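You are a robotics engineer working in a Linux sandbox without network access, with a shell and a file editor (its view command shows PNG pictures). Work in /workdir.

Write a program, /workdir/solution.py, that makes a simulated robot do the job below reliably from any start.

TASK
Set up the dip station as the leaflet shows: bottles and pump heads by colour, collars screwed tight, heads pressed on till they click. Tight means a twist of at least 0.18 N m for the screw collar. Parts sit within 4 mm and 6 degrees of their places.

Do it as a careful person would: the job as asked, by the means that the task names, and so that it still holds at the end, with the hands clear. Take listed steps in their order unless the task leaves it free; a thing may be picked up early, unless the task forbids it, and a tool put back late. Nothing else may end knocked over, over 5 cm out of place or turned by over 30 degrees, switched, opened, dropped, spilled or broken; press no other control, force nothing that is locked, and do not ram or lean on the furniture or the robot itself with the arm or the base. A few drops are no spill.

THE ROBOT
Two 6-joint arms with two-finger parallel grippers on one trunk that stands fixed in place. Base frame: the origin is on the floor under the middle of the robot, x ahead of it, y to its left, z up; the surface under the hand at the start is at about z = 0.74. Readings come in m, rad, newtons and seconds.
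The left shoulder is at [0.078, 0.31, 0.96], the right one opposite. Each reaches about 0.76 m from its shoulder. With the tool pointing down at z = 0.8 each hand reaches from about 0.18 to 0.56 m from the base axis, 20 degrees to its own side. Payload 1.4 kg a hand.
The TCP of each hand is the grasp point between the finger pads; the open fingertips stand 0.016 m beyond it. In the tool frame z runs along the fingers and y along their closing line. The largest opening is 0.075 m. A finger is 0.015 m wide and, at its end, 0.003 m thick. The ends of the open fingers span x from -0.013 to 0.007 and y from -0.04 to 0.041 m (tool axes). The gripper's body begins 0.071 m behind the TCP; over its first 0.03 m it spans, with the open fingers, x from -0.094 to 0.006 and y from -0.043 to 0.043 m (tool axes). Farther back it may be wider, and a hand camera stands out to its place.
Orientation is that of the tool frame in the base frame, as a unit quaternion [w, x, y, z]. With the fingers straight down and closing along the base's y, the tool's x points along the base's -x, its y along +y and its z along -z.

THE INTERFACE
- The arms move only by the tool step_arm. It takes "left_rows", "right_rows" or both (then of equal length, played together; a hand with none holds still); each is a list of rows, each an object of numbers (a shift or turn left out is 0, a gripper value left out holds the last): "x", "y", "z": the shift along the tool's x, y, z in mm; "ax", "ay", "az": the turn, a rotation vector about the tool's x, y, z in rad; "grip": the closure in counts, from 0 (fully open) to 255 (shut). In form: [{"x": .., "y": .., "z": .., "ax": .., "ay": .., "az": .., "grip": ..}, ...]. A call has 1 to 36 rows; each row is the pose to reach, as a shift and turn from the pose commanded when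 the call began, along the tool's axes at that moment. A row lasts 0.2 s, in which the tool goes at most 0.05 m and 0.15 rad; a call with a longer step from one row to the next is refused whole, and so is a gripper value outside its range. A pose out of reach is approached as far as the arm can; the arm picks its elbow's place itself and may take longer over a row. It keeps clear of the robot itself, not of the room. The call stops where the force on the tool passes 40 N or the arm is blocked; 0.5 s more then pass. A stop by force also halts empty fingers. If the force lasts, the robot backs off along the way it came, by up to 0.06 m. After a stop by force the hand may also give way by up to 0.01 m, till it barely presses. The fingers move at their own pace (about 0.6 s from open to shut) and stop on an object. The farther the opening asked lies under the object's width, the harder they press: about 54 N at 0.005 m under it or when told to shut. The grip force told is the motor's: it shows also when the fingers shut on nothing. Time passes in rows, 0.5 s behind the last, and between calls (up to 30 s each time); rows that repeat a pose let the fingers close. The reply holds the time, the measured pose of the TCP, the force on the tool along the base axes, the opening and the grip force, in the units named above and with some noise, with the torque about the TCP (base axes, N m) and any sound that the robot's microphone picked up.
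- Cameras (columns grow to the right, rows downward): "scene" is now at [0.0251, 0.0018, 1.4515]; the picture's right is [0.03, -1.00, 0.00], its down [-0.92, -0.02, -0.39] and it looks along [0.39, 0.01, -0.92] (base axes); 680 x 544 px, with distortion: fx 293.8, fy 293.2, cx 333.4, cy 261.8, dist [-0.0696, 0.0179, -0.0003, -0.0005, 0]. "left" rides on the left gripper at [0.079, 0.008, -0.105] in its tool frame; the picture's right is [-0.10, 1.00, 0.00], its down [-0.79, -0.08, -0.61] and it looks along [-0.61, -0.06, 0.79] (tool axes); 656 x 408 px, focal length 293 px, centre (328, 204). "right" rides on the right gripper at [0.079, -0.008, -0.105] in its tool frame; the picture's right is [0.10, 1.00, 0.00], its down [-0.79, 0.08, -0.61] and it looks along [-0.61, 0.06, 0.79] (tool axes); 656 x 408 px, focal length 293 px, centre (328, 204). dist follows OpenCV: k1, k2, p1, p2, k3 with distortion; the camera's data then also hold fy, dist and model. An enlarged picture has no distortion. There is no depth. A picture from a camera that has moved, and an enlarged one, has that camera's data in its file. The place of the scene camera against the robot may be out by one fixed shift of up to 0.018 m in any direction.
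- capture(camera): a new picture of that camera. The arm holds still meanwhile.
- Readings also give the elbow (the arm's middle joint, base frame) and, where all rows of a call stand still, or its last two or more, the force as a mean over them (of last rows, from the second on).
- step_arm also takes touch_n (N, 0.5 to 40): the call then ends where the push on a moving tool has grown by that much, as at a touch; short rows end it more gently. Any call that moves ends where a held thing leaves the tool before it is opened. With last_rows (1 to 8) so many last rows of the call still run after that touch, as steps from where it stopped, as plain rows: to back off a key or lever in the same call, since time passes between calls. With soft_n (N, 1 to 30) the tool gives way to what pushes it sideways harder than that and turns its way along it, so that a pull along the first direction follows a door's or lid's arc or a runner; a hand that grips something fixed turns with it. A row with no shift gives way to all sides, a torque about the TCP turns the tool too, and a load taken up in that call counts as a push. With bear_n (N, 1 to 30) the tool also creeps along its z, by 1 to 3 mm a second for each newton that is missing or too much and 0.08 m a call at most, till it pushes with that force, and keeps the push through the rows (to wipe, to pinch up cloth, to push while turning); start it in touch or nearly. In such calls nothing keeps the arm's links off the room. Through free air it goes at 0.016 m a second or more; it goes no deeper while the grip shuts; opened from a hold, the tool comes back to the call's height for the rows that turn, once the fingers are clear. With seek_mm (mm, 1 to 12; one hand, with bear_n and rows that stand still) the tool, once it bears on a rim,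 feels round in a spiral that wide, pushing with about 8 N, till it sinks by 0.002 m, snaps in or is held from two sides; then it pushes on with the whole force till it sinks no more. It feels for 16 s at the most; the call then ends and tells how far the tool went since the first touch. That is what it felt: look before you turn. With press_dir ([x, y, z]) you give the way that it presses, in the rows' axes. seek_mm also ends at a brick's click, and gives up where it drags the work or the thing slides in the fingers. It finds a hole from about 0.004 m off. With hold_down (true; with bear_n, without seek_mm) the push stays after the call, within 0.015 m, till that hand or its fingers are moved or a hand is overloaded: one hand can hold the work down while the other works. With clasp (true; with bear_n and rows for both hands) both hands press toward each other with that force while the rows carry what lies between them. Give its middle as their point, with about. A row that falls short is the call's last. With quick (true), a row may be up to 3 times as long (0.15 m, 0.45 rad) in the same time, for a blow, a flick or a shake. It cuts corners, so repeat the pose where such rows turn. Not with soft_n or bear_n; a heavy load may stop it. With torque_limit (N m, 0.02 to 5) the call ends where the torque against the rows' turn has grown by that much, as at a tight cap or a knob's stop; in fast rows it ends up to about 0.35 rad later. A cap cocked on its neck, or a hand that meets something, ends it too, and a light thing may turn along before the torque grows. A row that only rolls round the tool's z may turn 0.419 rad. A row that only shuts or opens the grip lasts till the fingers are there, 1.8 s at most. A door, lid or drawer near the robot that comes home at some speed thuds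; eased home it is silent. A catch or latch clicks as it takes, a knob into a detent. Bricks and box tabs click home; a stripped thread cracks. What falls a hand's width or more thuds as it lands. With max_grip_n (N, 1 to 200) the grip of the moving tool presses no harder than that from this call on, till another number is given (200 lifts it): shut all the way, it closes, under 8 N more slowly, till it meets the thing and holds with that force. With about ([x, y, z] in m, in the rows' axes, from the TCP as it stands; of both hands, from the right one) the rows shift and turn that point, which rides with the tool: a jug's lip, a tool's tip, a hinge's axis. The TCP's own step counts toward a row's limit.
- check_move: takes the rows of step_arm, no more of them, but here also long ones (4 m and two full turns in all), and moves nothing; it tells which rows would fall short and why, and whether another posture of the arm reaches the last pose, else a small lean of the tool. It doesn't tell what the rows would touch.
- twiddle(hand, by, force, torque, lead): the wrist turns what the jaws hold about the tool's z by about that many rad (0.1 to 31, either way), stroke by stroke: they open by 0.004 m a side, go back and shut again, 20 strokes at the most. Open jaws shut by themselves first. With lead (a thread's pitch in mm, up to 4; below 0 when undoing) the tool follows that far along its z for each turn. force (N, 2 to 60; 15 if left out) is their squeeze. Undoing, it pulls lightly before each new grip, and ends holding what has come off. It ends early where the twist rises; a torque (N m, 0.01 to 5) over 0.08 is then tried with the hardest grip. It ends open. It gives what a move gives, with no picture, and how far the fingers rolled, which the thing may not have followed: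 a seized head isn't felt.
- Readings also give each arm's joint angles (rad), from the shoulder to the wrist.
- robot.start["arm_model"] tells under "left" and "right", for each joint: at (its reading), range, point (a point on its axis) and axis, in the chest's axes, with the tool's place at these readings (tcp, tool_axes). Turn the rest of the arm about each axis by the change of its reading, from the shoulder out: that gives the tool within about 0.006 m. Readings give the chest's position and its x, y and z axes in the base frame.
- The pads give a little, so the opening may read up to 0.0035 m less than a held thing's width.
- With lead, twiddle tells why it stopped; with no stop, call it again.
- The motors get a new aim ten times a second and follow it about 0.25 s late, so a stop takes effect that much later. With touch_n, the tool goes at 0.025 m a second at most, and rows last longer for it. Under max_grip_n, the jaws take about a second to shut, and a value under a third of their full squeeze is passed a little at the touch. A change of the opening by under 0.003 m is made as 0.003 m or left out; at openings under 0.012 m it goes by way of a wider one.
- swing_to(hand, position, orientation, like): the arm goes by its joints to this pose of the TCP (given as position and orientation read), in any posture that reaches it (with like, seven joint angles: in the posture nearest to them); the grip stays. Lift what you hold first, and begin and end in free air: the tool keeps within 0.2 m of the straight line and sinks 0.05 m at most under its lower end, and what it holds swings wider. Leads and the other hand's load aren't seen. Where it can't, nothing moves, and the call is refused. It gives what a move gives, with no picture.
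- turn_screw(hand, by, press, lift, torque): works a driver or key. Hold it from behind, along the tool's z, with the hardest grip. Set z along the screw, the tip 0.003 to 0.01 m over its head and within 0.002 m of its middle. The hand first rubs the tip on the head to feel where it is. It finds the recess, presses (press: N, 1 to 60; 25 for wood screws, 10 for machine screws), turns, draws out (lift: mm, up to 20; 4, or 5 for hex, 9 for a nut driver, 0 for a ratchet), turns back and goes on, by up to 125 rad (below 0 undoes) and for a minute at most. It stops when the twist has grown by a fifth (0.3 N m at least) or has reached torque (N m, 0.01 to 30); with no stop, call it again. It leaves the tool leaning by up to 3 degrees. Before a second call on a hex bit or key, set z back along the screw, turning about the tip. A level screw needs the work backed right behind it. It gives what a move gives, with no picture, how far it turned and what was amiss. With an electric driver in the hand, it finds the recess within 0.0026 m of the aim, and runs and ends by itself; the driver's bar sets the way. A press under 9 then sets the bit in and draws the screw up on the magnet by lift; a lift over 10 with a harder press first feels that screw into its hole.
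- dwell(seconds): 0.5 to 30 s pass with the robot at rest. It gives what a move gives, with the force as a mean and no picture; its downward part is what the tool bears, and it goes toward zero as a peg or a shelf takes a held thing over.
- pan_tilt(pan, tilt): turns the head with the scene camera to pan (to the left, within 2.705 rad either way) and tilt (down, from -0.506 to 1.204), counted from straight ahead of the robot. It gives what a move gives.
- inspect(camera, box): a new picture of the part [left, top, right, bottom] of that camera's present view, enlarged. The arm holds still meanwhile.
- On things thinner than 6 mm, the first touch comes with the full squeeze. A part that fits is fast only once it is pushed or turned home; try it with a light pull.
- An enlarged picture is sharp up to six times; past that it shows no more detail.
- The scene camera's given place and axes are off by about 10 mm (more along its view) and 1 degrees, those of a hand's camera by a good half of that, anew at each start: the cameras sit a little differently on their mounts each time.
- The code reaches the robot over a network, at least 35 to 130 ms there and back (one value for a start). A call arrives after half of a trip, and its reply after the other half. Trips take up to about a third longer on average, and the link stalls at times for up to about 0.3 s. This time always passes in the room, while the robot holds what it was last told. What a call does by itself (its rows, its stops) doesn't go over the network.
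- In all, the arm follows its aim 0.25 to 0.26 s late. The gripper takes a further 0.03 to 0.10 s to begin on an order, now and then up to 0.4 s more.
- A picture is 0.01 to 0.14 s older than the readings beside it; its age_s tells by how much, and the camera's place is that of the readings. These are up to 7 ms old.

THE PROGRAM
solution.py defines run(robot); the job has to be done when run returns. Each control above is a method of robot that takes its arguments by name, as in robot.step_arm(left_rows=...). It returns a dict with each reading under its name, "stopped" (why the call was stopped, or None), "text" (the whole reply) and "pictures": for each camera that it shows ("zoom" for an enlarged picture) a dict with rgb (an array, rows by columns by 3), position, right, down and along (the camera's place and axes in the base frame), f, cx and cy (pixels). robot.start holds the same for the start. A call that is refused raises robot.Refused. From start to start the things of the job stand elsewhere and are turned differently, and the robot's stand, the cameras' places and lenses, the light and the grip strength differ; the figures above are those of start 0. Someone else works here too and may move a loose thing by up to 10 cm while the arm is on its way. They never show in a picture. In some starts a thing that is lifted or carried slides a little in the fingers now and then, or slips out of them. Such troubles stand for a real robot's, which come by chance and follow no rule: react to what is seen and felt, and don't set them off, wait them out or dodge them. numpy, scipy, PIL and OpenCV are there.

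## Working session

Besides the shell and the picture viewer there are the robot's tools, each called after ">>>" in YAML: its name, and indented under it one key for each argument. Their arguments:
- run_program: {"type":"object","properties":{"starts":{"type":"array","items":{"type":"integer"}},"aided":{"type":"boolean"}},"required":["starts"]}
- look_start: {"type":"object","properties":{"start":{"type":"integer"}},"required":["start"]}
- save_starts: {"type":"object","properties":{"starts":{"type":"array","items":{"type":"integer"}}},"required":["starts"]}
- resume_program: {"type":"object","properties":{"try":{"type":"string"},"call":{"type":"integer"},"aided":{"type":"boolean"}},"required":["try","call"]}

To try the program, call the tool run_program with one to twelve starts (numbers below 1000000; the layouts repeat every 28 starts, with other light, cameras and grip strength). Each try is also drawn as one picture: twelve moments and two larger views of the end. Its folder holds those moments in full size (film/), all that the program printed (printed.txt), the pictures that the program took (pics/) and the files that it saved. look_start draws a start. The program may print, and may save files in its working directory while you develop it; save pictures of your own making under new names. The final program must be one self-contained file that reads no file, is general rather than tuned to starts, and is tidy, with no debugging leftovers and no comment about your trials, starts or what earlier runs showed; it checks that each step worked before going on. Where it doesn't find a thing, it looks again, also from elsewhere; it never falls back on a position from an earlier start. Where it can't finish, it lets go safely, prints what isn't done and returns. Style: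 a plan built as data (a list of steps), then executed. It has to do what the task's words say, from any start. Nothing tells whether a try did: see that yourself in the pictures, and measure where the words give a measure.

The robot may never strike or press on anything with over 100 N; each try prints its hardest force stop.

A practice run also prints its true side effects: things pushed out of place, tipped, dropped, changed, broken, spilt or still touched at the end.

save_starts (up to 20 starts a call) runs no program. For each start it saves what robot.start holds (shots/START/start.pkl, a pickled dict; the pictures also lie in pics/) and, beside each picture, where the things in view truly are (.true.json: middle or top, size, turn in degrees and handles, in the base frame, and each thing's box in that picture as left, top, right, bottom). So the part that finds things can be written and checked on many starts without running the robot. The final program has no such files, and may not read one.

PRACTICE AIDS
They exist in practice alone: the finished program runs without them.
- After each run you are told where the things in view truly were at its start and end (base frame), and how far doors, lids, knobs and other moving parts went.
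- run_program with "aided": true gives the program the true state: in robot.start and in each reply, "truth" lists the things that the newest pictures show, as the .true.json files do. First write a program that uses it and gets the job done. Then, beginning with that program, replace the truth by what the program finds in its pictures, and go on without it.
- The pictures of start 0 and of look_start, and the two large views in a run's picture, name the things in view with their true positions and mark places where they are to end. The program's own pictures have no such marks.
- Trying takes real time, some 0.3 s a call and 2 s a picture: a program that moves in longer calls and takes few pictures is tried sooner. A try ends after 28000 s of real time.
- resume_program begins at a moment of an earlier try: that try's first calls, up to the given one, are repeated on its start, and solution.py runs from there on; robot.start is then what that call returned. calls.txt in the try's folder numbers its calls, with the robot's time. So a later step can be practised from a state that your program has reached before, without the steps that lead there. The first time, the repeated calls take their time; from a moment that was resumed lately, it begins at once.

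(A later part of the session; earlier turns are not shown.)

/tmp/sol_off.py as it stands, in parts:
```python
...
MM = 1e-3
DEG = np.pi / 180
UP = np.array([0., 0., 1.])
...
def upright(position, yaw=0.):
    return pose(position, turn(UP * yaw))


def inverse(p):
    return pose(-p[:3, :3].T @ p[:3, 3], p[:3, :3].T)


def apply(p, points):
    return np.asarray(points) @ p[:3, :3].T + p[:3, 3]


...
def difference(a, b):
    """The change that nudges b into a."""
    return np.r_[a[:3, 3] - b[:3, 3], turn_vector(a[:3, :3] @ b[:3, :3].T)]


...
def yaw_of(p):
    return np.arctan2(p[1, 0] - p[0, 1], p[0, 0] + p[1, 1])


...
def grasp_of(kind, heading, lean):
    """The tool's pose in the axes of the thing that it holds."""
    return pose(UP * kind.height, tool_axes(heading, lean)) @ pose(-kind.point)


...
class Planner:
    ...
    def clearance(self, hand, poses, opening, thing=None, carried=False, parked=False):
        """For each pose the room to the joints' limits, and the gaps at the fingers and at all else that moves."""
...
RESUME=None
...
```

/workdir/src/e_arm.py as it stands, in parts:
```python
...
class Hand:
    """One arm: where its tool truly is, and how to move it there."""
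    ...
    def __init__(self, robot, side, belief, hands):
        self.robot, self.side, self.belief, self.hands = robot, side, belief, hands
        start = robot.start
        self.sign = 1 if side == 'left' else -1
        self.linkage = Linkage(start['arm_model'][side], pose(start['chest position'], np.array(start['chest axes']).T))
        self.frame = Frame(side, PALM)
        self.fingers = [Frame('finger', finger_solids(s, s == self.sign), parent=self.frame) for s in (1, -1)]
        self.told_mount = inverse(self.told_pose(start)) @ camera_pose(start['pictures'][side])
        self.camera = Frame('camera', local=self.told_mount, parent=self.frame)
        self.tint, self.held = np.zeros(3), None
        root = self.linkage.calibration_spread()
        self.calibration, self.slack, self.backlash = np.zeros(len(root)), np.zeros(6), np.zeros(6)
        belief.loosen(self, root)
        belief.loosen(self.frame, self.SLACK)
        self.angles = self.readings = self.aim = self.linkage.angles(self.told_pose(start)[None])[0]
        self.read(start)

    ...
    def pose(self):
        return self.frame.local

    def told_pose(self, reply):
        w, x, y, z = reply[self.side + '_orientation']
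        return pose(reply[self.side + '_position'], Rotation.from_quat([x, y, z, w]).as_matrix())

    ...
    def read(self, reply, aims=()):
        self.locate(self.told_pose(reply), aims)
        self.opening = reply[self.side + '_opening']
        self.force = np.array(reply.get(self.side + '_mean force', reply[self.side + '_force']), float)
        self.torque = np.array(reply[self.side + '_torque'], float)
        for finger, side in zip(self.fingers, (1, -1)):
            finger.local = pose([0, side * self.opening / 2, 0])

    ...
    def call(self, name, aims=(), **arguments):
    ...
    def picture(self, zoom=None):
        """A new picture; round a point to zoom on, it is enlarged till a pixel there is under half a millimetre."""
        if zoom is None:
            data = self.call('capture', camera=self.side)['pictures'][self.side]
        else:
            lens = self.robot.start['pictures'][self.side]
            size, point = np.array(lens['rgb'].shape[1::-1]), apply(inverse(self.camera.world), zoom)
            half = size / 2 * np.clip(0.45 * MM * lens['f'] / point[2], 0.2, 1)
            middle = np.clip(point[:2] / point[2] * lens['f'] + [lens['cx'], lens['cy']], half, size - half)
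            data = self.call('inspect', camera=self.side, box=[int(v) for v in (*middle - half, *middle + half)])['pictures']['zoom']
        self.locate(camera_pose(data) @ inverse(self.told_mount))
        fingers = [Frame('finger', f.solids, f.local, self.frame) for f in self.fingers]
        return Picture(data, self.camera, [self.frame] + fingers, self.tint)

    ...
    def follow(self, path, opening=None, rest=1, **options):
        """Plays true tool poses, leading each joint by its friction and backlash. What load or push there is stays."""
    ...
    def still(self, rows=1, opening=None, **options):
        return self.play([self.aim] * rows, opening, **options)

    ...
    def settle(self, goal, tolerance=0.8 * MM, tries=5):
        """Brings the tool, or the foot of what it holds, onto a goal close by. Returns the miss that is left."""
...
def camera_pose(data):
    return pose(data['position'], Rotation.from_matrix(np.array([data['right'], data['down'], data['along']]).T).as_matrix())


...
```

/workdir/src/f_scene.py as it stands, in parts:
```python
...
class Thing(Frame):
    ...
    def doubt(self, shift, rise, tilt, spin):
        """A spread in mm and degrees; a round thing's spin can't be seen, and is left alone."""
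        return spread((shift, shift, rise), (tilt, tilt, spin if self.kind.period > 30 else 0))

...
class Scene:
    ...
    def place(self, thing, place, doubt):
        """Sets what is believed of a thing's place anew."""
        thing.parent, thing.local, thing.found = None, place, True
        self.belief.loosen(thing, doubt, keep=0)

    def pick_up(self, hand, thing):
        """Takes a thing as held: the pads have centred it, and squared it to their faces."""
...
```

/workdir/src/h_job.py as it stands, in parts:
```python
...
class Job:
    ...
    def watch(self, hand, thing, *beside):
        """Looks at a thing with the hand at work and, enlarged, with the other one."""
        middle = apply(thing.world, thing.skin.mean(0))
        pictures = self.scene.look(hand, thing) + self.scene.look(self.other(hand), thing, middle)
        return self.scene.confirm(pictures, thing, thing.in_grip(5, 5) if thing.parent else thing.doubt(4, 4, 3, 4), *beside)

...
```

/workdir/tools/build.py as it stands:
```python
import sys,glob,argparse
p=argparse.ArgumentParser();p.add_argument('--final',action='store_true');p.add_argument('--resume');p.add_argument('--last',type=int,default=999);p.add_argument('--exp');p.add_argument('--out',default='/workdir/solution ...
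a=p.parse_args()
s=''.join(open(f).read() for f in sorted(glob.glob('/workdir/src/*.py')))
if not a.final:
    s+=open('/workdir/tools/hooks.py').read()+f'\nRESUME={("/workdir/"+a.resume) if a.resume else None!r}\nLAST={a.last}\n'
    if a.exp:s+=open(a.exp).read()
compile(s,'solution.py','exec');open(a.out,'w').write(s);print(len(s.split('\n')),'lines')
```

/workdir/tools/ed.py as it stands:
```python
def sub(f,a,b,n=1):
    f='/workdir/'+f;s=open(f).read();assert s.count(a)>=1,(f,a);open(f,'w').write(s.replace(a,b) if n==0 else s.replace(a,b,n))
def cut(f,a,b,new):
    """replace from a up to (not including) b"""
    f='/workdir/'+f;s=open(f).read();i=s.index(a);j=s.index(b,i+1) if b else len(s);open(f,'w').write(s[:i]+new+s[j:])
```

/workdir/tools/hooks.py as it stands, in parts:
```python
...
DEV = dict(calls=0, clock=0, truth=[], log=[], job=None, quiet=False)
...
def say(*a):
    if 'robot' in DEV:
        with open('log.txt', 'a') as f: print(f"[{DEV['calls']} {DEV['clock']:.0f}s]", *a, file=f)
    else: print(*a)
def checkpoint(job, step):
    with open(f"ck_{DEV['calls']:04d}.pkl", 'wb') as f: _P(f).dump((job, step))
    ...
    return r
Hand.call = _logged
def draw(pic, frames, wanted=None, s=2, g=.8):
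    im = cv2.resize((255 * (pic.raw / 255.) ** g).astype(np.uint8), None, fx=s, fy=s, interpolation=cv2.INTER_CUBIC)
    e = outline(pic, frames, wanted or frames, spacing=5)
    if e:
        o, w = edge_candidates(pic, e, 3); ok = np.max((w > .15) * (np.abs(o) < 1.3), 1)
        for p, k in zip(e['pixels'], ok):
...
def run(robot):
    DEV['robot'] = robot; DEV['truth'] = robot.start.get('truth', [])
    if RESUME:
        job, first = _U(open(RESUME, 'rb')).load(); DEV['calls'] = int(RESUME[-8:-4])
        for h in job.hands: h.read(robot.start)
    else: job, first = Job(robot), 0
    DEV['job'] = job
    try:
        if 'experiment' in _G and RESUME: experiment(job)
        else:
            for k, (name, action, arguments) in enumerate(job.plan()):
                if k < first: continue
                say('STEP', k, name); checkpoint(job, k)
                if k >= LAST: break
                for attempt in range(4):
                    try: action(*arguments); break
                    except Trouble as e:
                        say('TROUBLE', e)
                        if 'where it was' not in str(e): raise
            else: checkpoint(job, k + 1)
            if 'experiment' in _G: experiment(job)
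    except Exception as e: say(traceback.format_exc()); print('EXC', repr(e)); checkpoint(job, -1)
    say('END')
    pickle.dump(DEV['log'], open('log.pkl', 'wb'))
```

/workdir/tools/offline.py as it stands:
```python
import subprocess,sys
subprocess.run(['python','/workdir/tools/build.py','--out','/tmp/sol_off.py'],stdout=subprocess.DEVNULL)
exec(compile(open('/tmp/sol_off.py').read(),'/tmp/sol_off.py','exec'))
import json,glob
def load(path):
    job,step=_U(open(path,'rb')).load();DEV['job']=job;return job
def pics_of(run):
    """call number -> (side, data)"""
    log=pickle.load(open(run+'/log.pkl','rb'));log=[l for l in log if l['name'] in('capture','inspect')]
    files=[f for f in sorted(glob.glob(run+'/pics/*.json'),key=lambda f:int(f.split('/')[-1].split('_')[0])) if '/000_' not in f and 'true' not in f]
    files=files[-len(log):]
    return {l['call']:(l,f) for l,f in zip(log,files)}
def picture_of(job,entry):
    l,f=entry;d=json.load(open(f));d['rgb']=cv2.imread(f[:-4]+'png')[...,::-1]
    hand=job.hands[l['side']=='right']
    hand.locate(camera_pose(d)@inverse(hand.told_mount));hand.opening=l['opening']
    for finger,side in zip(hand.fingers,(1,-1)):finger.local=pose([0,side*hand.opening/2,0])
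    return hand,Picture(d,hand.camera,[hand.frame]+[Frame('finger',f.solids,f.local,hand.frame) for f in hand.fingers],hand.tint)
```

```bash
cd /workdir; grep -v "look\|found" runs/015_start3/log.txt | cut -c1-170 | tail -62; ls runs/015_start3/ck*
```

```text
[168 242s]   gripped 12.7 [-0.3  0.6 -0.3 -0.2 -0.1 -0.1] [ 0.9 -0.1  0.2]
[171 246s]   confirm pump True 0.81 124 w0.60 m0.85  moved [ 1.2 -0.1  0.5 -0.  -0.4 -0. ] err [0.6 0.3 1.5] yaw -0.5 tilt 0
[174 251s]   confirm pump True 0.75 280 w0.80 m1.00  moved [ 0.9 -0.9 -0.6 -0.1  0.2 -0. ] err [0.4 0.8 1.3] yaw -0.6 tilt 0
[174 251s]   line up [ 0.7  0.5  5.2 -0.3  0.2  0.2]
[179 254s]   confirm pump True 0.75 286 w0.77 m1.00  moved [ 0.4 -1.  -0.4  0.   0.  -0. ] err [ 0.8 -0.1  0.8] yaw -0.9 tilt 1
[179 254s]   line up [ 3.   0.4  3.7  0.4 -0.6 -0.2]
[184 258s]   confirm pump True 0.75 286 w0.76 m0.99  moved [ 0.7 -0.8  0.1  0.  -0.  -0. ] err [ 1.  -1.2  0.7] yaw -0.7 tilt 0
[184 258s]   line up [-0.1 -2.5 -1.4 -0.3  0.4  0. ]
[189 271s]   lowered [ 2.1  2.7  4.3  0.3 -0.9  0.1] [-1.8 -0.4  1.5]
[194 275s]   confirm pump True 0.78 156 w0.79 m1.00  moved [-0.6 -0.3 -0.4 -0.   0.4 -0. ] err [ 0.2 -0.   0.5] yaw -0.6 tilt 0
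[194 275s] SEATED pump [ 1.1  2.4  0.4  0.4 -0.4  0.3]
[194 275s] STEP 6 pump
[194 275s] HOP pump right lean 70 True [611.2 -10.9 758.2]
[196 280s]   confirm pump True 0.84 95 w0.63 m0.97  moved [ 0.  0. -0.  0.  0. -0.] err [ 0.5 -0.9  0.6] yaw -0.5 tilt 0
[199 284s]   confirm pump True 0.59 77 w0.30 m0.62  moved [ 0.  0. -0. -0.  0. -0.] err [ 0.5 -0.9  0.5] yaw -0.5 tilt 0
[201 286s]   gripped 12.7 [ 0.2  0.4 -0.7 -0.3  0.3  0.2] [-1.8  0.4  1.6]
[204 290s]   confirm pump True 0.69 108 w0.38 m0.77  moved [ 0.2  0.4 -0.6  0.2 -0.   0. ] err [ 1.  -0.   0.5] yaw -1.2 tilt 0
[207 296s]   confirm pump True 0.73 275 w0.79 m1.00  moved [ 0.3 -0.5  0.3  0.  -0.1  0. ] err [ 0.4 -0.9  0.7] yaw -0.6 tilt 1
[207 296s]   line up [-0.7 -1.4  2.5 -0.6  0.3 -0. ]
[212 299s]   confirm pump True 0.68 259 w0.73 m1.00  moved [-0.7 -0.8 -0.9 -0.1  0.2  0. ] err [ 0.6 -1.   1. ] yaw -1.5 tilt 0
[212 299s]   line up [-0.2  0.1  1.8 -0.1  0.2  0.1]
[214 309s]    robot: right stopped in row 6 (right hand): TOUCH 
[214 309s]   lowered [ 2.7  0.9  4.4  0.5 -0.4 -0.4] [-0.9  0.5  0.7]
[219 314s]   confirm pump True 0.76 150 w0.77 m0.99  moved [-0.5 -0.5 -1.  -0.3  0.1  0. ] err [0.3 0.8 0.4] yaw -0.0 tilt 0
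[219 314s] SEATED pump [ 2.1  0.3  0.2  0.2 -0.3 -0.3]
[219 314s] STEP 7 pump
[219 314s] HOP pump right lean 60 True [609.2 -96.5 758.1]
[221 318s]   confirm pump True 0.89 122 w0.90 m0.97  moved [ 0.  0. -0. -0. -0. -0.] err [ 0.7 -0.9  0.4] yaw -0.4 tilt 0
[224 322s]   confirm pump True 0.65 102 w0.51 m0.68  moved [-0.  0. -0. -0.  0. -0.] err [ 0.7 -0.9  0.4] yaw -0.4 tilt 0
[226 324s]   gripped 12.6 [-0.   0.3 -1.3 -0.2 -0.   0.1] [ 0.9 -0.1 -0.1]
[229 328s]   confirm pump True 0.54 79 w0.38 m0.78  moved [ 0.3 -0.2 -0.3 -0.1 -0.1 -0. ] err [ 0.7 -0.9  0.1] yaw -0.3 tilt 0
[232 333s]   confirm pump True 0.64 239 w0.70 m1.00  moved [ 0.8  0.1 -0.   0.  -0.3  0. ] err [ 0.4 -0.   0.8] yaw -0.1 tilt 0
[232 333s]   line up [ 0.   1.8  2.7  0.  -0.2  0. ]
[237 337s]   confirm pump True 0.68 254 w0.71 m1.00  moved [-0.2 -0.  -0.1  0.   0.1  0. ] err [ 0.3 -0.3  0.7] yaw 0.0 tilt 1
[237 337s]   line up [-1.1 -1.5 -3.4 -0.1  0.5  0.2]
[242 340s]   confirm pump True 0.65 240 w0.73 m1.00  moved [-0.1 -0.1  0.1  0.  -0.   0. ] err [-0.  -0.   0.8] yaw -0.2 tilt 0
[242 340s]   line up [ 1.6 -0.3  1.7 -0.  -0.2 -0. ]
[246 352s]    robot: right stopped in row 5 (right hand): TOUCH 
[246 352s]   lowered [ 2.5  1.6  4.4  0.1 -0.5 -0.2] [-1.8 -0.2  2.6]
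[251 357s]   confirm pump True 0.72 158 w0.83 m1.00  moved [-0.4 -0.4 -1.1 -0.3  0.1  0. ] err [ 0.3 -0.6  0.3] yaw -0.3 tilt 0
[251 357s] SEATED pump [ 2.   1.2  0.2 -0.  -0.3 -0. ]
[251 357s] HOP collar right lean 50 True [610.9 -95.  855.3]
[253 361s]   confirm collar True 0.99 71 w0.96 m0.93  moved [-0.  -0.1 -0.  -0.  -0.   0. ] err [ 0.5 -0.9  0.5] yaw 5.4 tilt 0
[256 365s]   confirm collar True 0.73 64 w0.42 m0.78  moved [ 0. -0.  0.  0. -0.  0.] err [ 0.5 -0.9  0.4] yaw 5.4 tilt 0
[257 367s]   gripped 36.4 [ 0.8  0.3  0.  -0.2 -0.2  0.1] [-0.4  0.1  1. ]
[260 369s]   confirm collar True 0.85 70 w0.67 m0.87  moved [-0.7 -0.   0.1  0.   0.1  0. ] err [-0.3 -0.8  0.1] yaw 5.4 tilt 0
[263 374s]   confirm collar True 0.62 103 w0.56 m1.00  moved [ 0.8  0.4 -0.4 -0.4  0.3  0.1] err [ 0.  -0.6  1.5] yaw 1.9 tilt 1
[263 374s]   line up [ 1.6  1.6  1.7 -0.8  0.1  0.1]
[268 377s]   confirm collar True 0.61 104 w0.51 m1.00  moved [ 0.2 -0.   0.   0.  -0.1  0. ] err [-0.5 -0.5  0.5] yaw 1.6 tilt 0
[268 377s]   line up [ 1.1 -0.2  2.8  0.3 -0.4 -0.1]
[273 381s]   confirm collar True 0.61 101 w0.57 m1.00  moved [ 0.1 -0.   0.  -0.  -0.   0. ] err [-0.  -0.   0.7] yaw 1.7 tilt 0
[273 381s]   line up [ 1.5  1.2  0.  -0.   0.2  0. ]
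[277 388s]   lowered [ 1.8 -0.1  3.2  0.1 -0.1 -0. ] [0.1 0.2 0.7]
[279 388s]   confirm collar True 0.63 93 w0.56 m0.99  moved [ 0.1  0.  -0.  -0.  -0.   0. ] err [-0.3 -0.2  0.2] yaw 1.7 tilt 0
[279 388s]   line up [ 3.2  0.1  3.4  0.1 -0.1 -0.1]
[284 392s]   confirm collar True 0.64 96 w0.56 m0.94  moved [ 0.1  0.  -0.   0.  -0.   0. ] err [-0.8 -0.8  1.1] yaw 1.8 tilt 1
[284 392s]   line up [ 0.7  0.6  2.3  0.1 -0.4  0.1]
[285 396s]    robot: right stopped in row 11 (right hand): TOUCH 
[285 396s]   lowered [ 1.6  0.9 17.4  0.3 -0.9  0.1] [-3.4 -0.8 -1. ]
[287 396s]   confirm collar True 0.61 90 w0.51 m0.98  moved [ 0.1 -0.  -0.1 -0.  -0.  -0. ] err [-0.6 -0.9  0.7] yaw 1.8 tilt 1
[287 396s] REL [  3.7   1.9 123.1   0.7  -1.2 -60. ]
[287 396s] END
runs/015_start3/ck_0000.pkl
runs/015_start3/ck_0032.pkl
runs/015_start3/ck_0063.pkl
runs/015_start3/ck_0094.pkl
runs/015_start3/ck_0123.pkl
runs/015_start3/ck_0156.pkl
runs/015_start3/ck_0194.pkl
runs/015_start3/ck_0219.pkl
runs/015_start3/ck_0251.pkl
runs/015_start3/ck_0276.pkl
runs/015_start3/ck_0284.pkl
runs/015_start3/ck_0287.pkl
```

View /workdir/runs/015_start3/film.png

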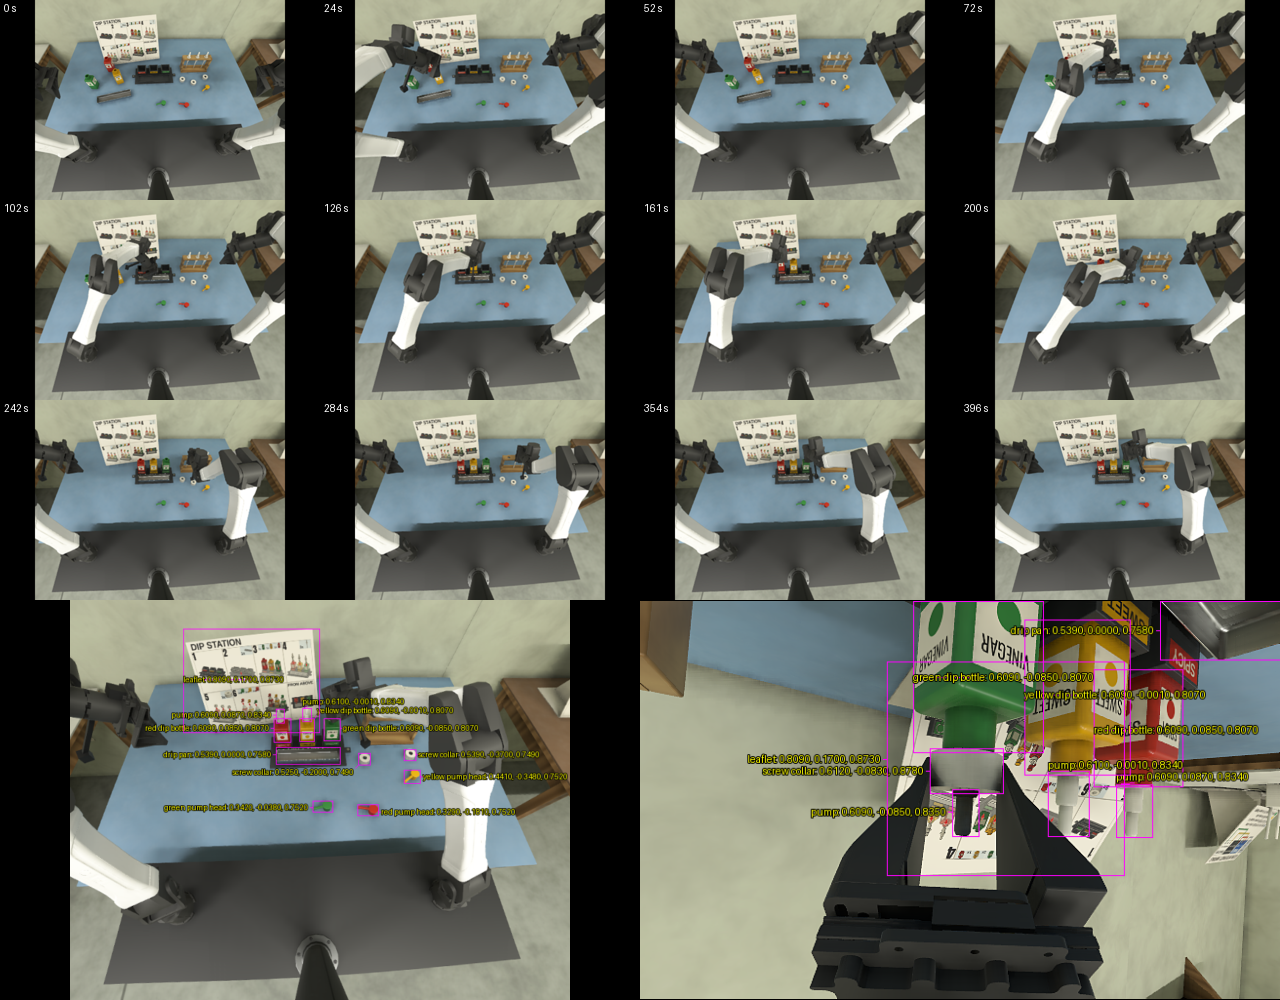

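```bash
cd /workdir; ls runs/015_start3/ov_02[5-8]*; ls runs/015_start3/pics | tail -12; cat tools/mont.py; python tools/mont.py /tmp/m.png 2 0.6 runs/015_start3/ov_0273_l.jpg runs/015_start3/ov_0273_r.jpg runs/015_start3/ov_0287_l.jpg runs/015_start3/ov_0287_r.jpg
```

```text
runs/015_start3/ov_0251_l.jpg
runs/015_start3/ov_0251_r.jpg
runs/015_start3/ov_0253_r.jpg
runs/015_start3/ov_0256_r.jpg
runs/015_start3/ov_0260_r.jpg
runs/015_start3/ov_0263_l.jpg
runs/015_start3/ov_0263_r.jpg
runs/015_start3/ov_0268_l.jpg
runs/015_start3/ov_0268_r.jpg
runs/015_start3/ov_0273_l.jpg
runs/015_start3/ov_0273_r.jpg
runs/015_start3/ov_0279_l.jpg
runs/015_start3/ov_0279_r.jpg
runs/015_start3/ov_0284_l.jpg
runs/015_start3/ov_0284_r.jpg
runs/015_start3/ov_0287_l.jpg
runs/015_start3/ov_0287_r.jpg
312_right.json
312_right.png
313_zoom.json
313_zoom.png
317_right.json
317_right.png
318_zoom.json
318_zoom.png
321_right.json
321_right.png
322_zoom.json
322_zoom.png
import sys
from PIL import Image, ImageDraw
def mont(out, files, cols=2, scale=1.0, label=True):
    ims=[Image.open(f).convert('RGB') for f in files]
    ims=[i.resize((int(i.width*scale),int(i.height*scale)),Image.LANCZOS) for i in ims]
    w=max(i.width for i in ims);h=max(i.height for i in ims)
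    rows=(len(ims)+cols-1)//cols
    M=Image.new('RGB',(w*cols,h*rows))
    d=ImageDraw.Draw(M)
    for k,i in enumerate(ims):
        M.paste(i,((k%cols)*w,(k//cols)*h))
        if label: d.text(((k%cols)*w+3,(k//cols)*h+3),'/'.join(files[k].split('/')[-3:]).replace('/pics',''),fill=(255,255,0))
    M.save(out)
if __name__=='__main__':
    mont(sys.argv[1],sys.argv[4:],int(sys.argv[2]),float(sys.argv[3]))
```

View /tmp/m.png

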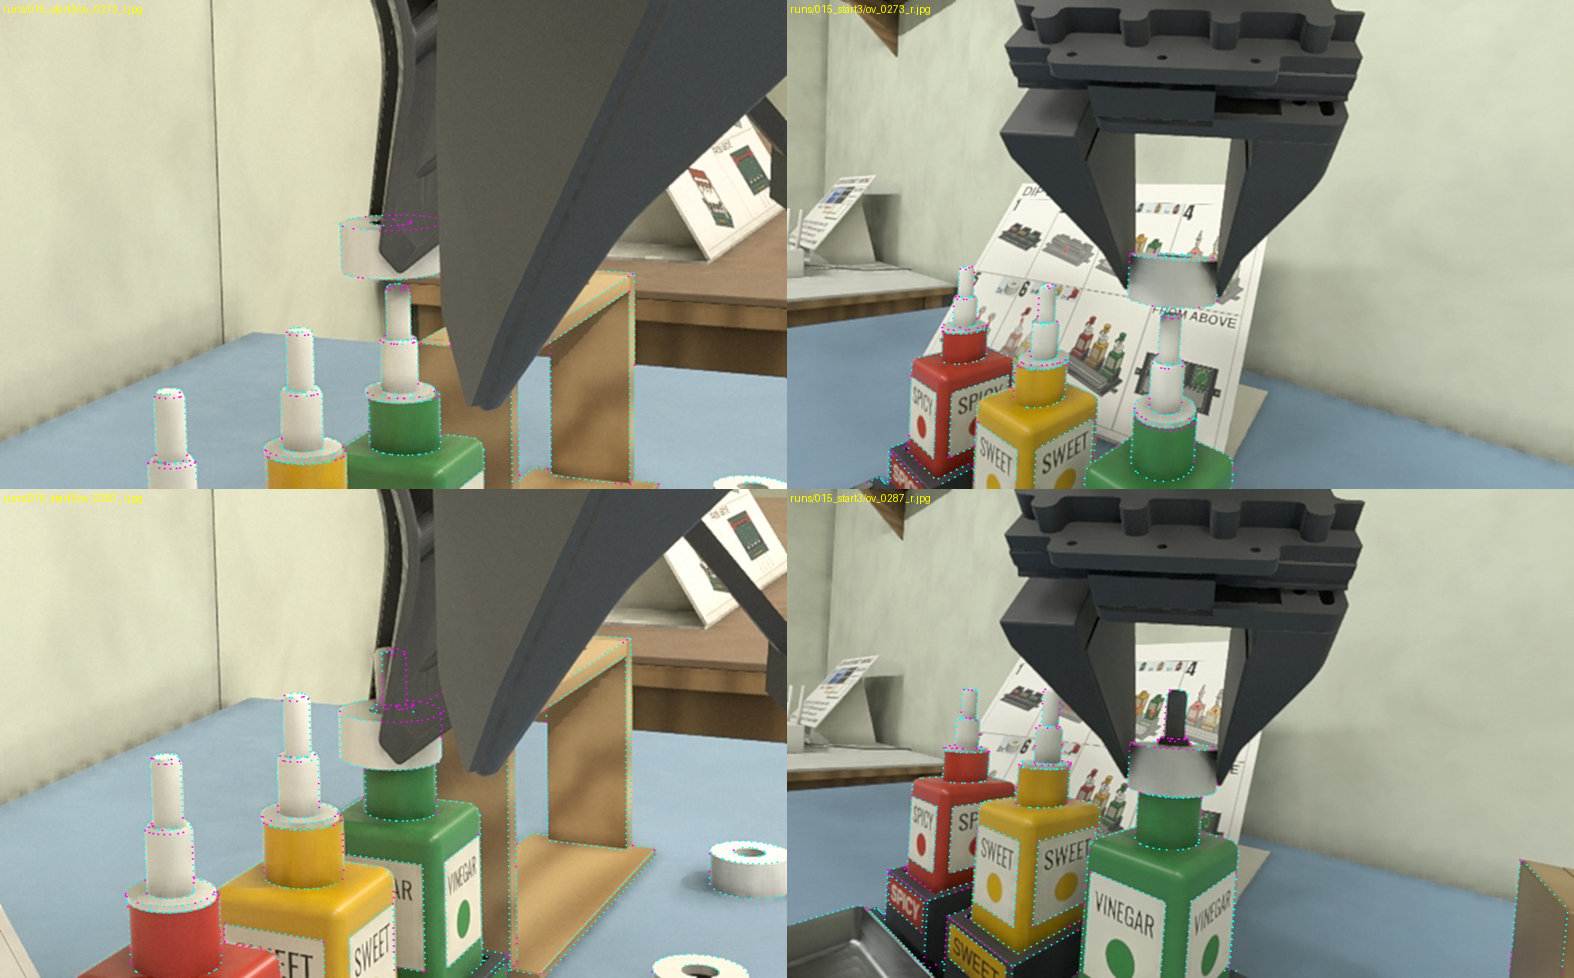

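```bash
cd /workdir; cat > /tmp/a.py <<'E'
import pickle,numpy as np,sys
np.set_printoptions(precision=1,suppress=True,linewidth=200)
L=pickle.load(open(sys.argv[1]+'/log.pkl','rb'))
last={}
for l in L:
    if l['name']!='step_arm':continue
    p=last.get(l['side']);last[l['side']]=l
    if p is None or l['call']<int(sys.argv[2]):continue
    print(l['call'],l['side'][0],'d',(l['angles']-p['angles'])*1e3,'lag',(l['aim']-l['angles'])*1e3,l['args'] or '',l['force'],np.round(l['torque'],2).tolist())
E
python /tmp/a.py runs/015_start3 225 | cut -c1-190
```

```text
225 r d [ 0.   0.4 -4.3  2.6  0.1 -1. ] lag [ 3.9  4.2  1.3 -7.4 12.5  0.4]  [0.9 0.4 0.2] [0.01, 0.02, 0.01]
226 r d [  0.    0.    3.5 -10.1   0.    0. ] lag [ 0.3 -3.1 -3.5 -5.8 -0.8 11.6]  [ 0.9 -0.1 -0.1] [-0.03, 0.02, 0.02]
227 r d [   0.  -159.7 -259.7  423.3    0.     0.1] lag [   0.3  156.6  257.2 -429.1   -0.8    8.4]  [ 0.6 -0.5 -0.6] [-0.04, -0.02, 0.02]
230 r d [ 522.6   61.5 -119.2   54.5  220.   136.3] lag [-523.1  -68.6  118.6  -45.5 -222.4 -128.6]  [-2.9 -1.1 -1. ] [0.0, -0.03, 0.05]
233 r d [-1.8  8.2 -4.   2.1  0.1  1.1] lag [ 3.6 -2.2  1.1  8.7  9.6  5.5]  [-3.5 -1.  -0.1] [-0.01, -0.01, -0.01]
234 r d [0. 0. 0. 0. 0. 0.] lag [ -3.9   4.    2.5 -11.6  -8.2  -0.3]  [-1.8  0.  -0.6] [-0.03, 0.05, -0.01]
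235 r d [ -5.5   0.    6.6  -2.5 -10.5  -2.5] lag [ 1.6 -6.3 -4.1 -9.5 -2.  -6. ]  [2.6 1.2 0.9] [-0.03, 0.02, -0.02]
238 r d [ 2.6 -6.2  4.2 -1.1  4.8 -1.2] lag [ -2.9  -0.9  -2.7 -10.8 -10.3  -7.4]  [3.2 0.9 0.5] [-0.02, 0.06, 0.01]
239 r d [ 0.7  0.   0.  -2.   1.   0. ] lag [  3.2  -5.4  -2.1 -10.   11.5  -1.3]  [ 0.3  0.  -0.9] [-0.02, 0.02, 0.0]
240 r d [ 1.3  0.7 -7.3  0.   2.8  0.8] lag [  2.6  -0.6   4.8 -12.    9.7   4. ]  [-3.  -1.7  0. ] [0.0, 0.06, 0.02]
243 r d [ 1.2  0.8  2.9 -4.1  0.   0. ] lag [ 2.1  4.1 -2.4 -7.9 10.8  8.5]  [ 0.8 -0.3  0.7] [0.02, -0.01, 0.02]
244 r d [0.2 0.  2.5 0.  0.  2. ] lag [ 3.1 -1.   0.  -9.5  5.6  6.5]  [-0.3 -0.1 -0.7] [-0.02, 0.0, 0.02]
245 r d [   2.6  121.1  247.2 -369.     3.9    2.3] lag [  -0.8 -123.3 -245.4  371.9   -3.4    5.8] {'touch_n': 5} [ 0.1 -0.4  1.6] [-0.02, 0.08, 0.02]
246 r d [  0.   15.2  13.2 -34.7   1.4   0. ] lag [ -0.1 -11.5  -7.   24.7  -4.7   6.4] {'touch_n': 5} [-1.8 -0.2  2.6] [-0.03, 0.13, -0.01]
247 r d [ 0.   0.   0.7 -1.1  0.   0. ] lag [2.  1.6 0.3 0.1 2.5 0.9]  [-0.4 -0.1  0.8] [-0.03, -0.02, 0.01]
248 r d [  10.6 -167.3  186.4  -19.4    6.6    2.6] lag [  -8.7  168.9 -186.1   19.5   -4.1   -1.7]  [ 2.4  1.2 -0.6] [0.02, 0.03, 0.03]
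249 r d [ 0.  -0.7  0.6 -0.9  0.   0. ] lag [ 5.3 -9.1  0.7 -5.6 16.3 12. ]  [ 2.   0.8 -0.4] [-0.05, 0.02, 0.05]
252 r d [-330.4  -62.9  657.1 -412.3  -87.8  -36.5] lag [ 334.3   55.8 -656.6  406.7  100.9   45. ]  [0.3 0.2 1.1] [-0.02, 0.03, -0.02]
254 r d [ -3.   93.2 -75.2 -20.5  -3.   -5. ] lag [ -1.7 -89.5  72.7  13.8  -9.6  -6. ]  [-1.4  1.4  1.2] [0.05, 0.04, -0.02]
255 r d [  0.   95.  -84.5 -14.7   3.4  -6.8] lag [ -3.9 -91.9  82.    7.9   2.3  -1.7] {'touch_n': 8} [-1.1  0.8  0.9] [0.01, 0.03, 0.02]
257 r d [-0.3  0.  -2.4  0.   0.8 -1. ] lag [-6.   3.2 -2.6 -3.1  6.6 -6. ]  [-0.4  0.1  1. ] [0.02, -0.01, 0.0]
258 r d [  -0.3 -113.4    0.   108.9    0.     0. ] lag [  -3.6  116.6   -2.5 -112.     6.6   -6. ]  [ 0.6  0.4 -1.7] [0.04, -0.01, 0.01]
261 r d [  264.5   182.1 -1056.2   881.8  -173.8  -151.4] lag [-268.3 -188.2 1056.  -869.8  179.4  144.7]  [ 0.2 -0.4  0.1] [-0.04, 0.04, -0.02]
264 r d [ -4.3  -3.3  28.7 -20.4 -12.8  -1.6] lag [  5.9   7.5 -33.5  10.9  -0.6  -3.6]  [3.2 1.5 0.9] [-0.05, -0.01, -0.05]
265 r d [  0.   -8.2   0.2 -10.7   0.    8.4] lag [ -3.9   1.1  -1.2  -1.3 -10.6   0.1]  [ 4.3 -0.1  0.4] [-0.02, 0.02, 0.03]
266 r d [-1.9  0.  -3.9  3.4  0.   1.5] lag [-2.  -3.7  1.4 -9.7 -0.6  5.8]  [-3.  -0.8  0. ] [0.03, -0.03, -0.02]
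269 r d [-0.2  2.   6.3  2.   6.4  0. ] lag [-2.6  5.4 -7.3 11.9  3.1  1.3]  [-1.1  0.3  0. ] [0.0, 0.03, 0.04]
270 r d [ 1.3  2.6 -3.   0.  -0.4  0. ] lag [-0.1  4.5  0.5 12.   8.4 -7.4]  [-2.8 -2.2 -0.9] [-0.01, -0.07, -0.06]
271 r d [  0.8   8.9 -21.5  14.6  -6.9  -0.3] lag [ 2.8 -1.8 19.  -2.6 -5.6 -8.2]  [-3.5 -0.6 -0.3] [-0.01, -0.04, -0.04]
274 r d [ 0.3  0.1 11.   4.7  0.   0. ] lag [  3.2  -0.3 -15.3  -1.2  -9.7  -8.5]  [ 3.3  1.8 -0.4] [0.0, 0.08, 0.0]
275 r d [  0.  -12.4  17.3 -24.2   0.    0.7] lag [  0.6   5.3 -14.8  12.2 -10.4  -9.2]  [ 2.  -0.1 -0.8] [-0.01, 0.09, -0.02]
276 r d [-0.1  0.  -0.1 -2.4 -0.5  0. ] lag [-1.7 -2.2 -2.4  0.1 -9.6 -8.5]  [-1.7 -0.8 -0.7] [-0.01, 0.0, 0.0]
277 r d [  -1.9   40.    62.5 -102.2    0.    -2. ] lag [ -2.  -32.9 -65.  114.2  -8.1  -6.5] {'touch_n': 4} [0.1 0.2 0.7] [-0.02, 0.04, -0.01]
280 r d [ -0.6  -0.6  21.  -14.8   0.   -1.1] lag [ -1.9   6.7 -24.    2.8  -2.7  -7.1]  [ 4.   1.  -1.1] [-0.03, 0.04, -0.01]
281 r d [ 3.1 -0.7  0.  -2.2  0.  -1.2] lag [-1.  -6.4 -0.3 -9.4  1.5 -5.4]  [ 0.9  0.6 -1.6] [0.02, 0.04, -0.02]
282 r d [ 0.  -6.4  0.  -0.   0.   0.1] lag [ 2.6 -0.7 -2.5 -7.8  6.8 -4.3]  [ 2.9 -0.3  0. ] [0.01, -0.01, 0.01]
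285 r d [  0.   15.2  31.6 -58.5   0.    0. ] lag [ -0.2 -18.  -36.7  63.   12.3   1.3] {'touch_n': 4} [-3.4 -0.8 -1. ] [-0.02, 0.0, 0.0]
```

```bash
cd /workdir; cat > /tmp/exp.py <<'E'
def st(job,tag):
    h=job.hands[1];c=h.held or job.scene.collars[1];b=job.scene.bottles[job.order[2]]
    say(tag,'rel',difference(c.world,b.world)/U,'F',h.force,'T',np.round(h.torque,2).tolist(),'open %.1f'%(h.opening/MM),'gf',DEV['reply'].get('right_gripper_force'))
def experiment(job):
    sc=job.scene;pump=sc.pumps[2];bottle=sc.bottles[job.order[2]];c=sc.collars[1];hand=job.hands[1]
    st(job,'start')
    r=hand.still(3,bear_n=6,seek_mm=4);say(r['text'][:900])
    st(job,'seek')
    job.watch(hand,c,pump,bottle);st(job,'seen')
    checkpoint(job,0)
    say('heading',yaw_of(hand.pose@np.diag([-1,1,-1,1]))/DEG)
    for h in range(-80,120,10):
        p=pose(c.position)@grasp_of(c.kind,h*DEG,50*DEG)
        say(h,np.array(job.planner.clearance(hand,p[None],46*MM,c)).ravel()*[100,1e3,1e3])
E
python tools/build.py --exp /tmp/exp.py --resume runs/015_start3/ck_0287.pkl
```

```text
1526 lines
```

>>> resume_program:
  try: "015_start3"
  call: 287
  aided: true

```text
start 3: the program ran to its end; ended at 396 s after 0 calls; force stops 0; side effects: dip collar is still touched; picture: runs/016_start3/film.png
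truly, at the start (base frame, m): drip pan middle [0.405, 0.263, 0.752], turned -78.0 degrees; red dip bottle middle [0.645, 0.315, 0.801], turned -88.0 degrees; pump middle [0.628, -0.24, 0.826], turned -90.0 degrees; yellow dip bottle middle [0.535, 0.241, 0.801], turned -68.0 degrees; pump middle [0.628, -0.3, 0.826], turned -90.0 degrees; green dip bottle middle [0.499, 0.411, 0.801], turned -95.0 degrees; pump middle [0.628, -0.36, 0.826], turned -90.0 degrees; screw collar middle [0.525, -0.2, 0.749], turned -119.0 degrees; red pump head middle [0.329, -0.181, 0.752], turned 167.0 degrees; screw collar middle [0.495, -0.274, 0.749], turned -79.0 degrees; yellow pump head middle [0.441, -0.348, 0.752], turned -146.0 degrees; screw collar middle [0.539, -0.37, 0.749], turned -53.0 degrees; green pump head middle [0.342, -0.038, 0.752], turned -168.0 degrees
truly, at the end (base frame, m): drip pan middle [0.539, 0.0, 0.758], turned -90.0 degrees; red dip bottle middle [0.609, 0.085, 0.807], turned -90.0 degrees; pump middle [0.609, 0.087, 0.834], turned -59.0 degrees; yellow dip bottle middle [0.609, -0.001, 0.807], turned -90.0 degrees; pump middle [0.61, -0.001, 0.834], turned -60.0 degrees; green dip bottle middle [0.609, -0.085, 0.807], turned -90.0 degrees; pump middle [0.609, -0.085, 0.835], turned -71.0 degrees; screw collar middle [0.525, -0.2, 0.749], turned -119.0 degrees; red pump head middle [0.329, -0.181, 0.752], turned 167.0 degrees; screw collar middle [0.612, -0.083, 0.878], turned -47.0 degrees; yellow pump head middle [0.441, -0.348, 0.752], turned -146.0 degrees; screw collar middle [0.539, -0.37, 0.749], turned -53.0 degrees; green pump head middle [0.342, -0.038, 0.752], turned -168.0 degrees; leaflet middle [0.809, 0.17, 0.873], turned -82.0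 degrees
EXC KeyError('reply')
```

```bash
cd /workdir; sed -i "s/    DEV\['robot'\] = robot; /    DEV['robot'] = robot; DEV['reply'] = robot.start; /" tools/hooks.py; cat > /tmp/b.py <<'E'
exec(open('/workdir/tools/offline.py').read())
job=load('/workdir/runs/015_start3/ck_0287.pkl');sc=job.scene;c=sc.collars[1]
print('heading',yaw_of(job.hands[1].pose@np.diag([-1,1,-1,1]))/DEG)
for hand in job.hands:
  for k in range(3):
    b=sc.bottles[job.order[k]]
    print(hand.side,k)
    for lean in range(20,90,10):
        H=np.arange(-120,121,5)
        P=np.array([pose(b.position+UP*109*MM)@grasp_of(c.kind,h*DEG,lean*DEG) for h in H])
        held=hand.held;hand.held=c
        room,f,body=job.planner.clearance(hand,P,46*MM,c,parked=True);hand.held=held
        print('  ',lean,''.join('#' if r>.08 and a>1.5e-3 and b_>8e-3 else ('.' if r<=.08 else 'x') for r,a,b_ in zip(room,f,body)))
E
python /tmp/b.py
```

```text
heading 28.495958986760225
left 0
   20 .................................................
   30 ...............##########........................
   40 ..........####################...................
   50 ........########################.................
   60 .......##########################................
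   70 ......###########################................
   80 ........#######################..................
left 1
   20 .................................................
   30 .................................................
   40 .............###########.........................
   50 .........xxxx###############.....................
   60 .......xxxxxxx###############....................
   70 ......xxxxxxxx#################..................
   80 ......xxxxxxxxx###############...................
left 2
   20 .................................................
   30 .................................................
   40 .................................................
   50 .............########............................
   60 .........xxxxx###########........................
   70 .......xxxxxxx#############......................
   80 ......xxxxxxxxx#############.....................
right 0
   20 .................................................
   30 .................................................
   40 .................................................
   50 .................................................
   60 ........................##########xxxx...........
   70 ......................############xxxxxx.........
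   80 .....................############xxxxxxxxx.......
right 1
   20 .................................................
   30 .................................................
   40 ............................####.................
   50 ......................#############xxx...........
   60 ....................##############xxxxxx.........
   70 ..................################xxxxxxx........
   80 ..................###############xxxxxxxxx.......
right 2
   20 .................................................
   30 .................................................
   40 ....................#################............
   50 .................######################..........
   60 ................#######################xx........
   70 ...............########################xx........
   80 .................######################x.........
```

```bash
cd /workdir; cat > /tmp/exp.py <<'E'
def st(job,tag):
    h=job.hands[1];c=job.scene.collars[1];b=job.scene.bottles[job.order[2]]
    tr=[(np.round(t['centre'],4).tolist(),round(t['yaw'],1),t.get('tilt')) for t in DEV['truth'] if ('collar' in t['name'] or 'green dip' in t['name']) and t['centre'][2]>.8]
    say(tag,'rel',difference(c.world,b.world)/U,'head %.0f'%(yaw_of(h.pose@np.diag([-1,1,-1,1]))/DEG),'F',h.force,'T',np.round(h.torque,2).tolist(),'open %.1f'%(h.opening/MM),'gf',DEV['reply'].get('right_gripper_force'),tr)
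def about(p,centre,a,rise=0):
    return pose(centre+UP*rise)@upright((0,0,0),a)@pose(-centre)@p
def experiment(job):
    sc=job.scene;pump=sc.pumps[2];bottle=sc.bottles[job.order[2]];c=sc.collars[1];hand=job.hands[1]
    st(job,'start')
    r=hand.still(3,bear_n=6,seek_mm=4);say(r['text'][:900])
    st(job,'seek')
    job.watch(hand,c,pump,bottle);st(job,'seen')
    checkpoint(job,0)
    head=lambda:yaw_of(hand.pose@np.diag([-1,1,-1,1]))
    for k in range(6):
        while head()>-20*DEG:
            a=max(-25*DEG-head(),-.45)
            r=hand.follow([about(hand.pose,c.position,x) for x in np.linspace(0,a,12)[1:]],bear_n=3,torque_limit=.25)
            st(job,'stroke')
            if r['stopped']:break
        job.watch(hand,c,pump,bottle);st(job,'seen');checkpoint(job,0)
        if r['stopped']:break
        hand.still(2,46*MM);hand.held=None;sc.place(c,c.world,c.doubt(1,1,1,0))
        hand.follow([about(hand.pose,c.position,x) for x in np.linspace(0,65*DEG-head(),18)[1:]])
        job.watch(hand,c,pump,bottle);st(job,'open')
        hand.settle(pose(c.position)@grasp_of(c.kind,head(),50*DEG),1*MM,3)
        hand.still(2,0.);sc.pick_up(hand,c);st(job,'shut')
E
python tools/build.py --exp /tmp/exp.py --resume runs/015_start3/ck_0287.pkl
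```

```text
1539 lines
```

>>> resume_program:
  try: "015_start3"
  call: 287
  aided: true

```text
start 3: the program ran to its end; ended at 414 s after 2 calls; force stops 0; side effects: dip collar is still touched; picture: runs/017_start3/film.png
truly, at the start (base frame, m): drip pan middle [0.405, 0.263, 0.752], turned -78.0 degrees; red dip bottle middle [0.645, 0.315, 0.801], turned -88.0 degrees; pump middle [0.628, -0.24, 0.826], turned -90.0 degrees; yellow dip bottle middle [0.535, 0.241, 0.801], turned -68.0 degrees; pump middle [0.628, -0.3, 0.826], turned -90.0 degrees; green dip bottle middle [0.499, 0.411, 0.801], turned -95.0 degrees; pump middle [0.628, -0.36, 0.826], turned -90.0 degrees; screw collar middle [0.525, -0.2, 0.749], turned -119.0 degrees; red pump head middle [0.329, -0.181, 0.752], turned 167.0 degrees; screw collar middle [0.495, -0.274, 0.749], turned -79.0 degrees; yellow pump head middle [0.441, -0.348, 0.752], turned -146.0 degrees; screw collar middle [0.539, -0.37, 0.749], turned -53.0 degrees; green pump head middle [0.342, -0.038, 0.752], turned -168.0 degrees
truly, at the end (base frame, m): drip pan middle [0.539, 0.0, 0.758], turned -90.0 degrees; red dip bottle middle [0.609, 0.085, 0.807], turned -90.0 degrees; pump middle [0.609, 0.087, 0.834], turned -59.0 degrees; yellow dip bottle middle [0.609, -0.001, 0.807], turned -90.0 degrees; pump middle [0.61, -0.001, 0.834], turned -60.0 degrees; green dip bottle middle [0.608, -0.086, 0.807], turned -90.0 degrees; pump middle [0.608, -0.086, 0.835], turned -66.0 degrees; screw collar middle [0.525, -0.2, 0.749], turned -119.0 degrees; red pump head middle [0.329, -0.181, 0.752], turned 167.0 degrees; screw collar middle [0.611, -0.085, 0.877], turned -45.0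 degrees; yellow pump head middle [0.441, -0.348, 0.752], turned -146.0 degrees; screw collar middle [0.539, -0.37, 0.749], turned -53.0 degrees; green pump head middle [0.342, -0.038, 0.752], turned -168.0 degrees; leaflet middle [0.809, 0.17, 0.873], turned -82.0 degrees
EXC KeyError('left')
```

```bash
cd /workdir; grep -v "look\|found" runs/017_start3/log.txt | cut -c1-260 | tail -70
```

```text
[287 0s] start rel [  3.    1.7 122.1   0.5  -1.1 -60. ] head 28 F [-3.6 -1.2  0.4] T [0.02, -0.05, 0.01] open 36.0 gf 49.6 [([0.609, -0.085, 0.807], -90.0, 0), ([0.612, -0.083, 0.878], -47.0, 1)]
[288 414s]    robot: right  ['the right tool went since the first touch: [-0.0009, -0.0011, -0.0012]']
[288 414s] clock: 413.6
left_position: [0.4495, 0.3752, 1.0024]
left_orientation: [0.339, 0.449, 0.813, -0.15]
left_force: [-0.9, -0.1, 0.1]
left_mean force: [-0.03, 0.09, 0.01]
left_torque: [0.01, -0.03, -0.04]
left_opening: 0.0748
left_gripper_force: 0.1
left_joint angles: [-0.391, 0.288, 0.0, 1.477, 1.141, 0.843, -1.311]
left_elbow: [0.1481, 0.3359, 1.213]
right_position: [0.6099, -0.0938, 0.8705]
right_orientation: [0.421, -0.218, 0.872, 0.12]
right_force: [-2.3, -0.3, 7.1]
right_mean force: [-2.41, -0.7, 6.47]
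right_torque: [0.11, 0.05, -0.05]
right_opening: 0.0358
right_gripper_force: 48.7
right_joint angles: [0.321, 0.735, 0.0, 1.494, 0.017, 1.414, -0.093]
right_elbow: [0.2469, -0.238, 1.156]
right joints allow a turn about the tool's z of: [2.094, -1.92]
the right tool went since the first touch: [-0.0009, -0.0011, -0.0012]
chest position: [-0.0002, 0.0, 0.96]
chest axes: [[1.0, 0.0, 0.0002
[288 414s] seek rel [  3.6  -1.1 118.7   4.   -2.7 -59.7] head 29 F [-2.4 -0.7  6.5] T [0.11, 0.05, -0.05] open 35.8 gf 48.7 [([0.608, -0.086, 0.807], -90.0, 0), ([0.611, -0.085, 0.877], -45.0, 1)]
[289 414s] Traceback (most recent call last):
  File "solution.py", line 1493, in run
    if 'experiment' in _G and RESUME: experiment(job)
                                      ~~~~~~~~~~^^^^^
  File "solution.py", line 1523, in experiment
    job.watch(hand,c,pump,bottle);st(job,'seen')
    ~~~~~~~~~^^^^^^^^^^^^^^^^^^^^
  File "solution.py", line 1310, in watch
                                              ~~~~~~~~~~~~~~~^^^^^^^^^^^^^^^^^^^^^^^^^^^^^^^^^
    pictures = [hand.picture(zoom)]
                ~~~~~~~~~~~~^^^^^^
  File "solution.py", line 814, in picture
    lens = self.robot.start['pictures'][self.side]
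           ~~~~~~~~~~~~~~~~~~~~~~~~~~~~^^^^^^^^^^^
KeyError: 'left'

[289 414s] END
```

```bash
cd /workdir; python - <<'E'
exec(open('tools/ed.py').read())
sub('src/e_arm.py',"""        self.told_mount = inverse(self.told_pose(start)) @ camera_pose(start['pictures'][side])
""","""        lens = start['pictures'][side]
        self.lens = np.array(lens['rgb'].shape[1::-1]), lens['f'], np.array([lens['cx'], lens['cy']])
        self.told_mount = inverse(self.told_pose(start)) @ camera_pose(lens)
""")
cut('src/e_arm.py',"            lens = self.robot.start['pictures'][self.side]","            data = self.call('inspect'","""            (size, focal, centre), point = self.lens, apply(inverse(self.camera.world), zoom)
            half = size / 2 * np.clip(0.45 * MM * focal / point[2], 0.2, 1)
            middle = np.clip(point[:2] / point[2] * focal + centre, half, size - half)
""")
sub('tools/hooks.py',"        for h in job.hands: h.read(robot.start)","""        for h in job.hands:
            h.read(robot.start)
            if not hasattr(h, 'lens'):
                import json; d = json.load(open(os.path.dirname(RESUME) + f'/../015_start3/pics/000_{h.side}.json')); h.lens = np.array([656, 408]), d['f'], np.array([d['cx'], d['cy']])""")
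sub('tools/hooks.py',"Hand.call = _logged\n","""Hand.call = _logged
_play = Hand.play
def _play2(self, *a, **k):
    r = _play(self, *a, **k); DEV['log'][-1]['aim'] = self.aim; return r
Hand.play = _play2
""")
E
ls runs/015_start3/pics | head -8; python - <<'E'
import pickle,numpy as np
np.set_printoptions(precision=4,suppress=True,linewidth=200)
for r in ('015','017'):
    L=pickle.load(open(f'/workdir/runs/{r}_start3/log.pkl','rb'))
    for l in L[-3:]:print(l['call'],l['name'],l['side'],l['angles'],l['pose'][:3,3])
E
```

```text
000_left.json
000_left.png
000_right.json
000_right.png
000_scene.json
000_scene.png
002_left.json
002_left.png
285 step_arm right [ 0.336   0.7588  1.1441  0.4034 -0.1334 -0.0998] [ 0.6051 -0.0978  0.8854]
286 capture right [ 0.336   0.7588  1.1441  0.4034 -0.1334 -0.0998] [ 0.6051 -0.0978  0.8854]
287 inspect left [0.3923 0.2881 1.2367 1.3807 0.7306 1.3106] [0.4595 0.3679 1.003 ]
288 step_arm right [ 0.3234  0.737   1.2505  0.2593 -0.1561 -0.0939] [ 0.6045 -0.1019  0.88  ]
289 capture right [ 0.3234  0.737   1.2505  0.2593 -0.1561 -0.0939] [ 0.6045 -0.1019  0.88  ]
```

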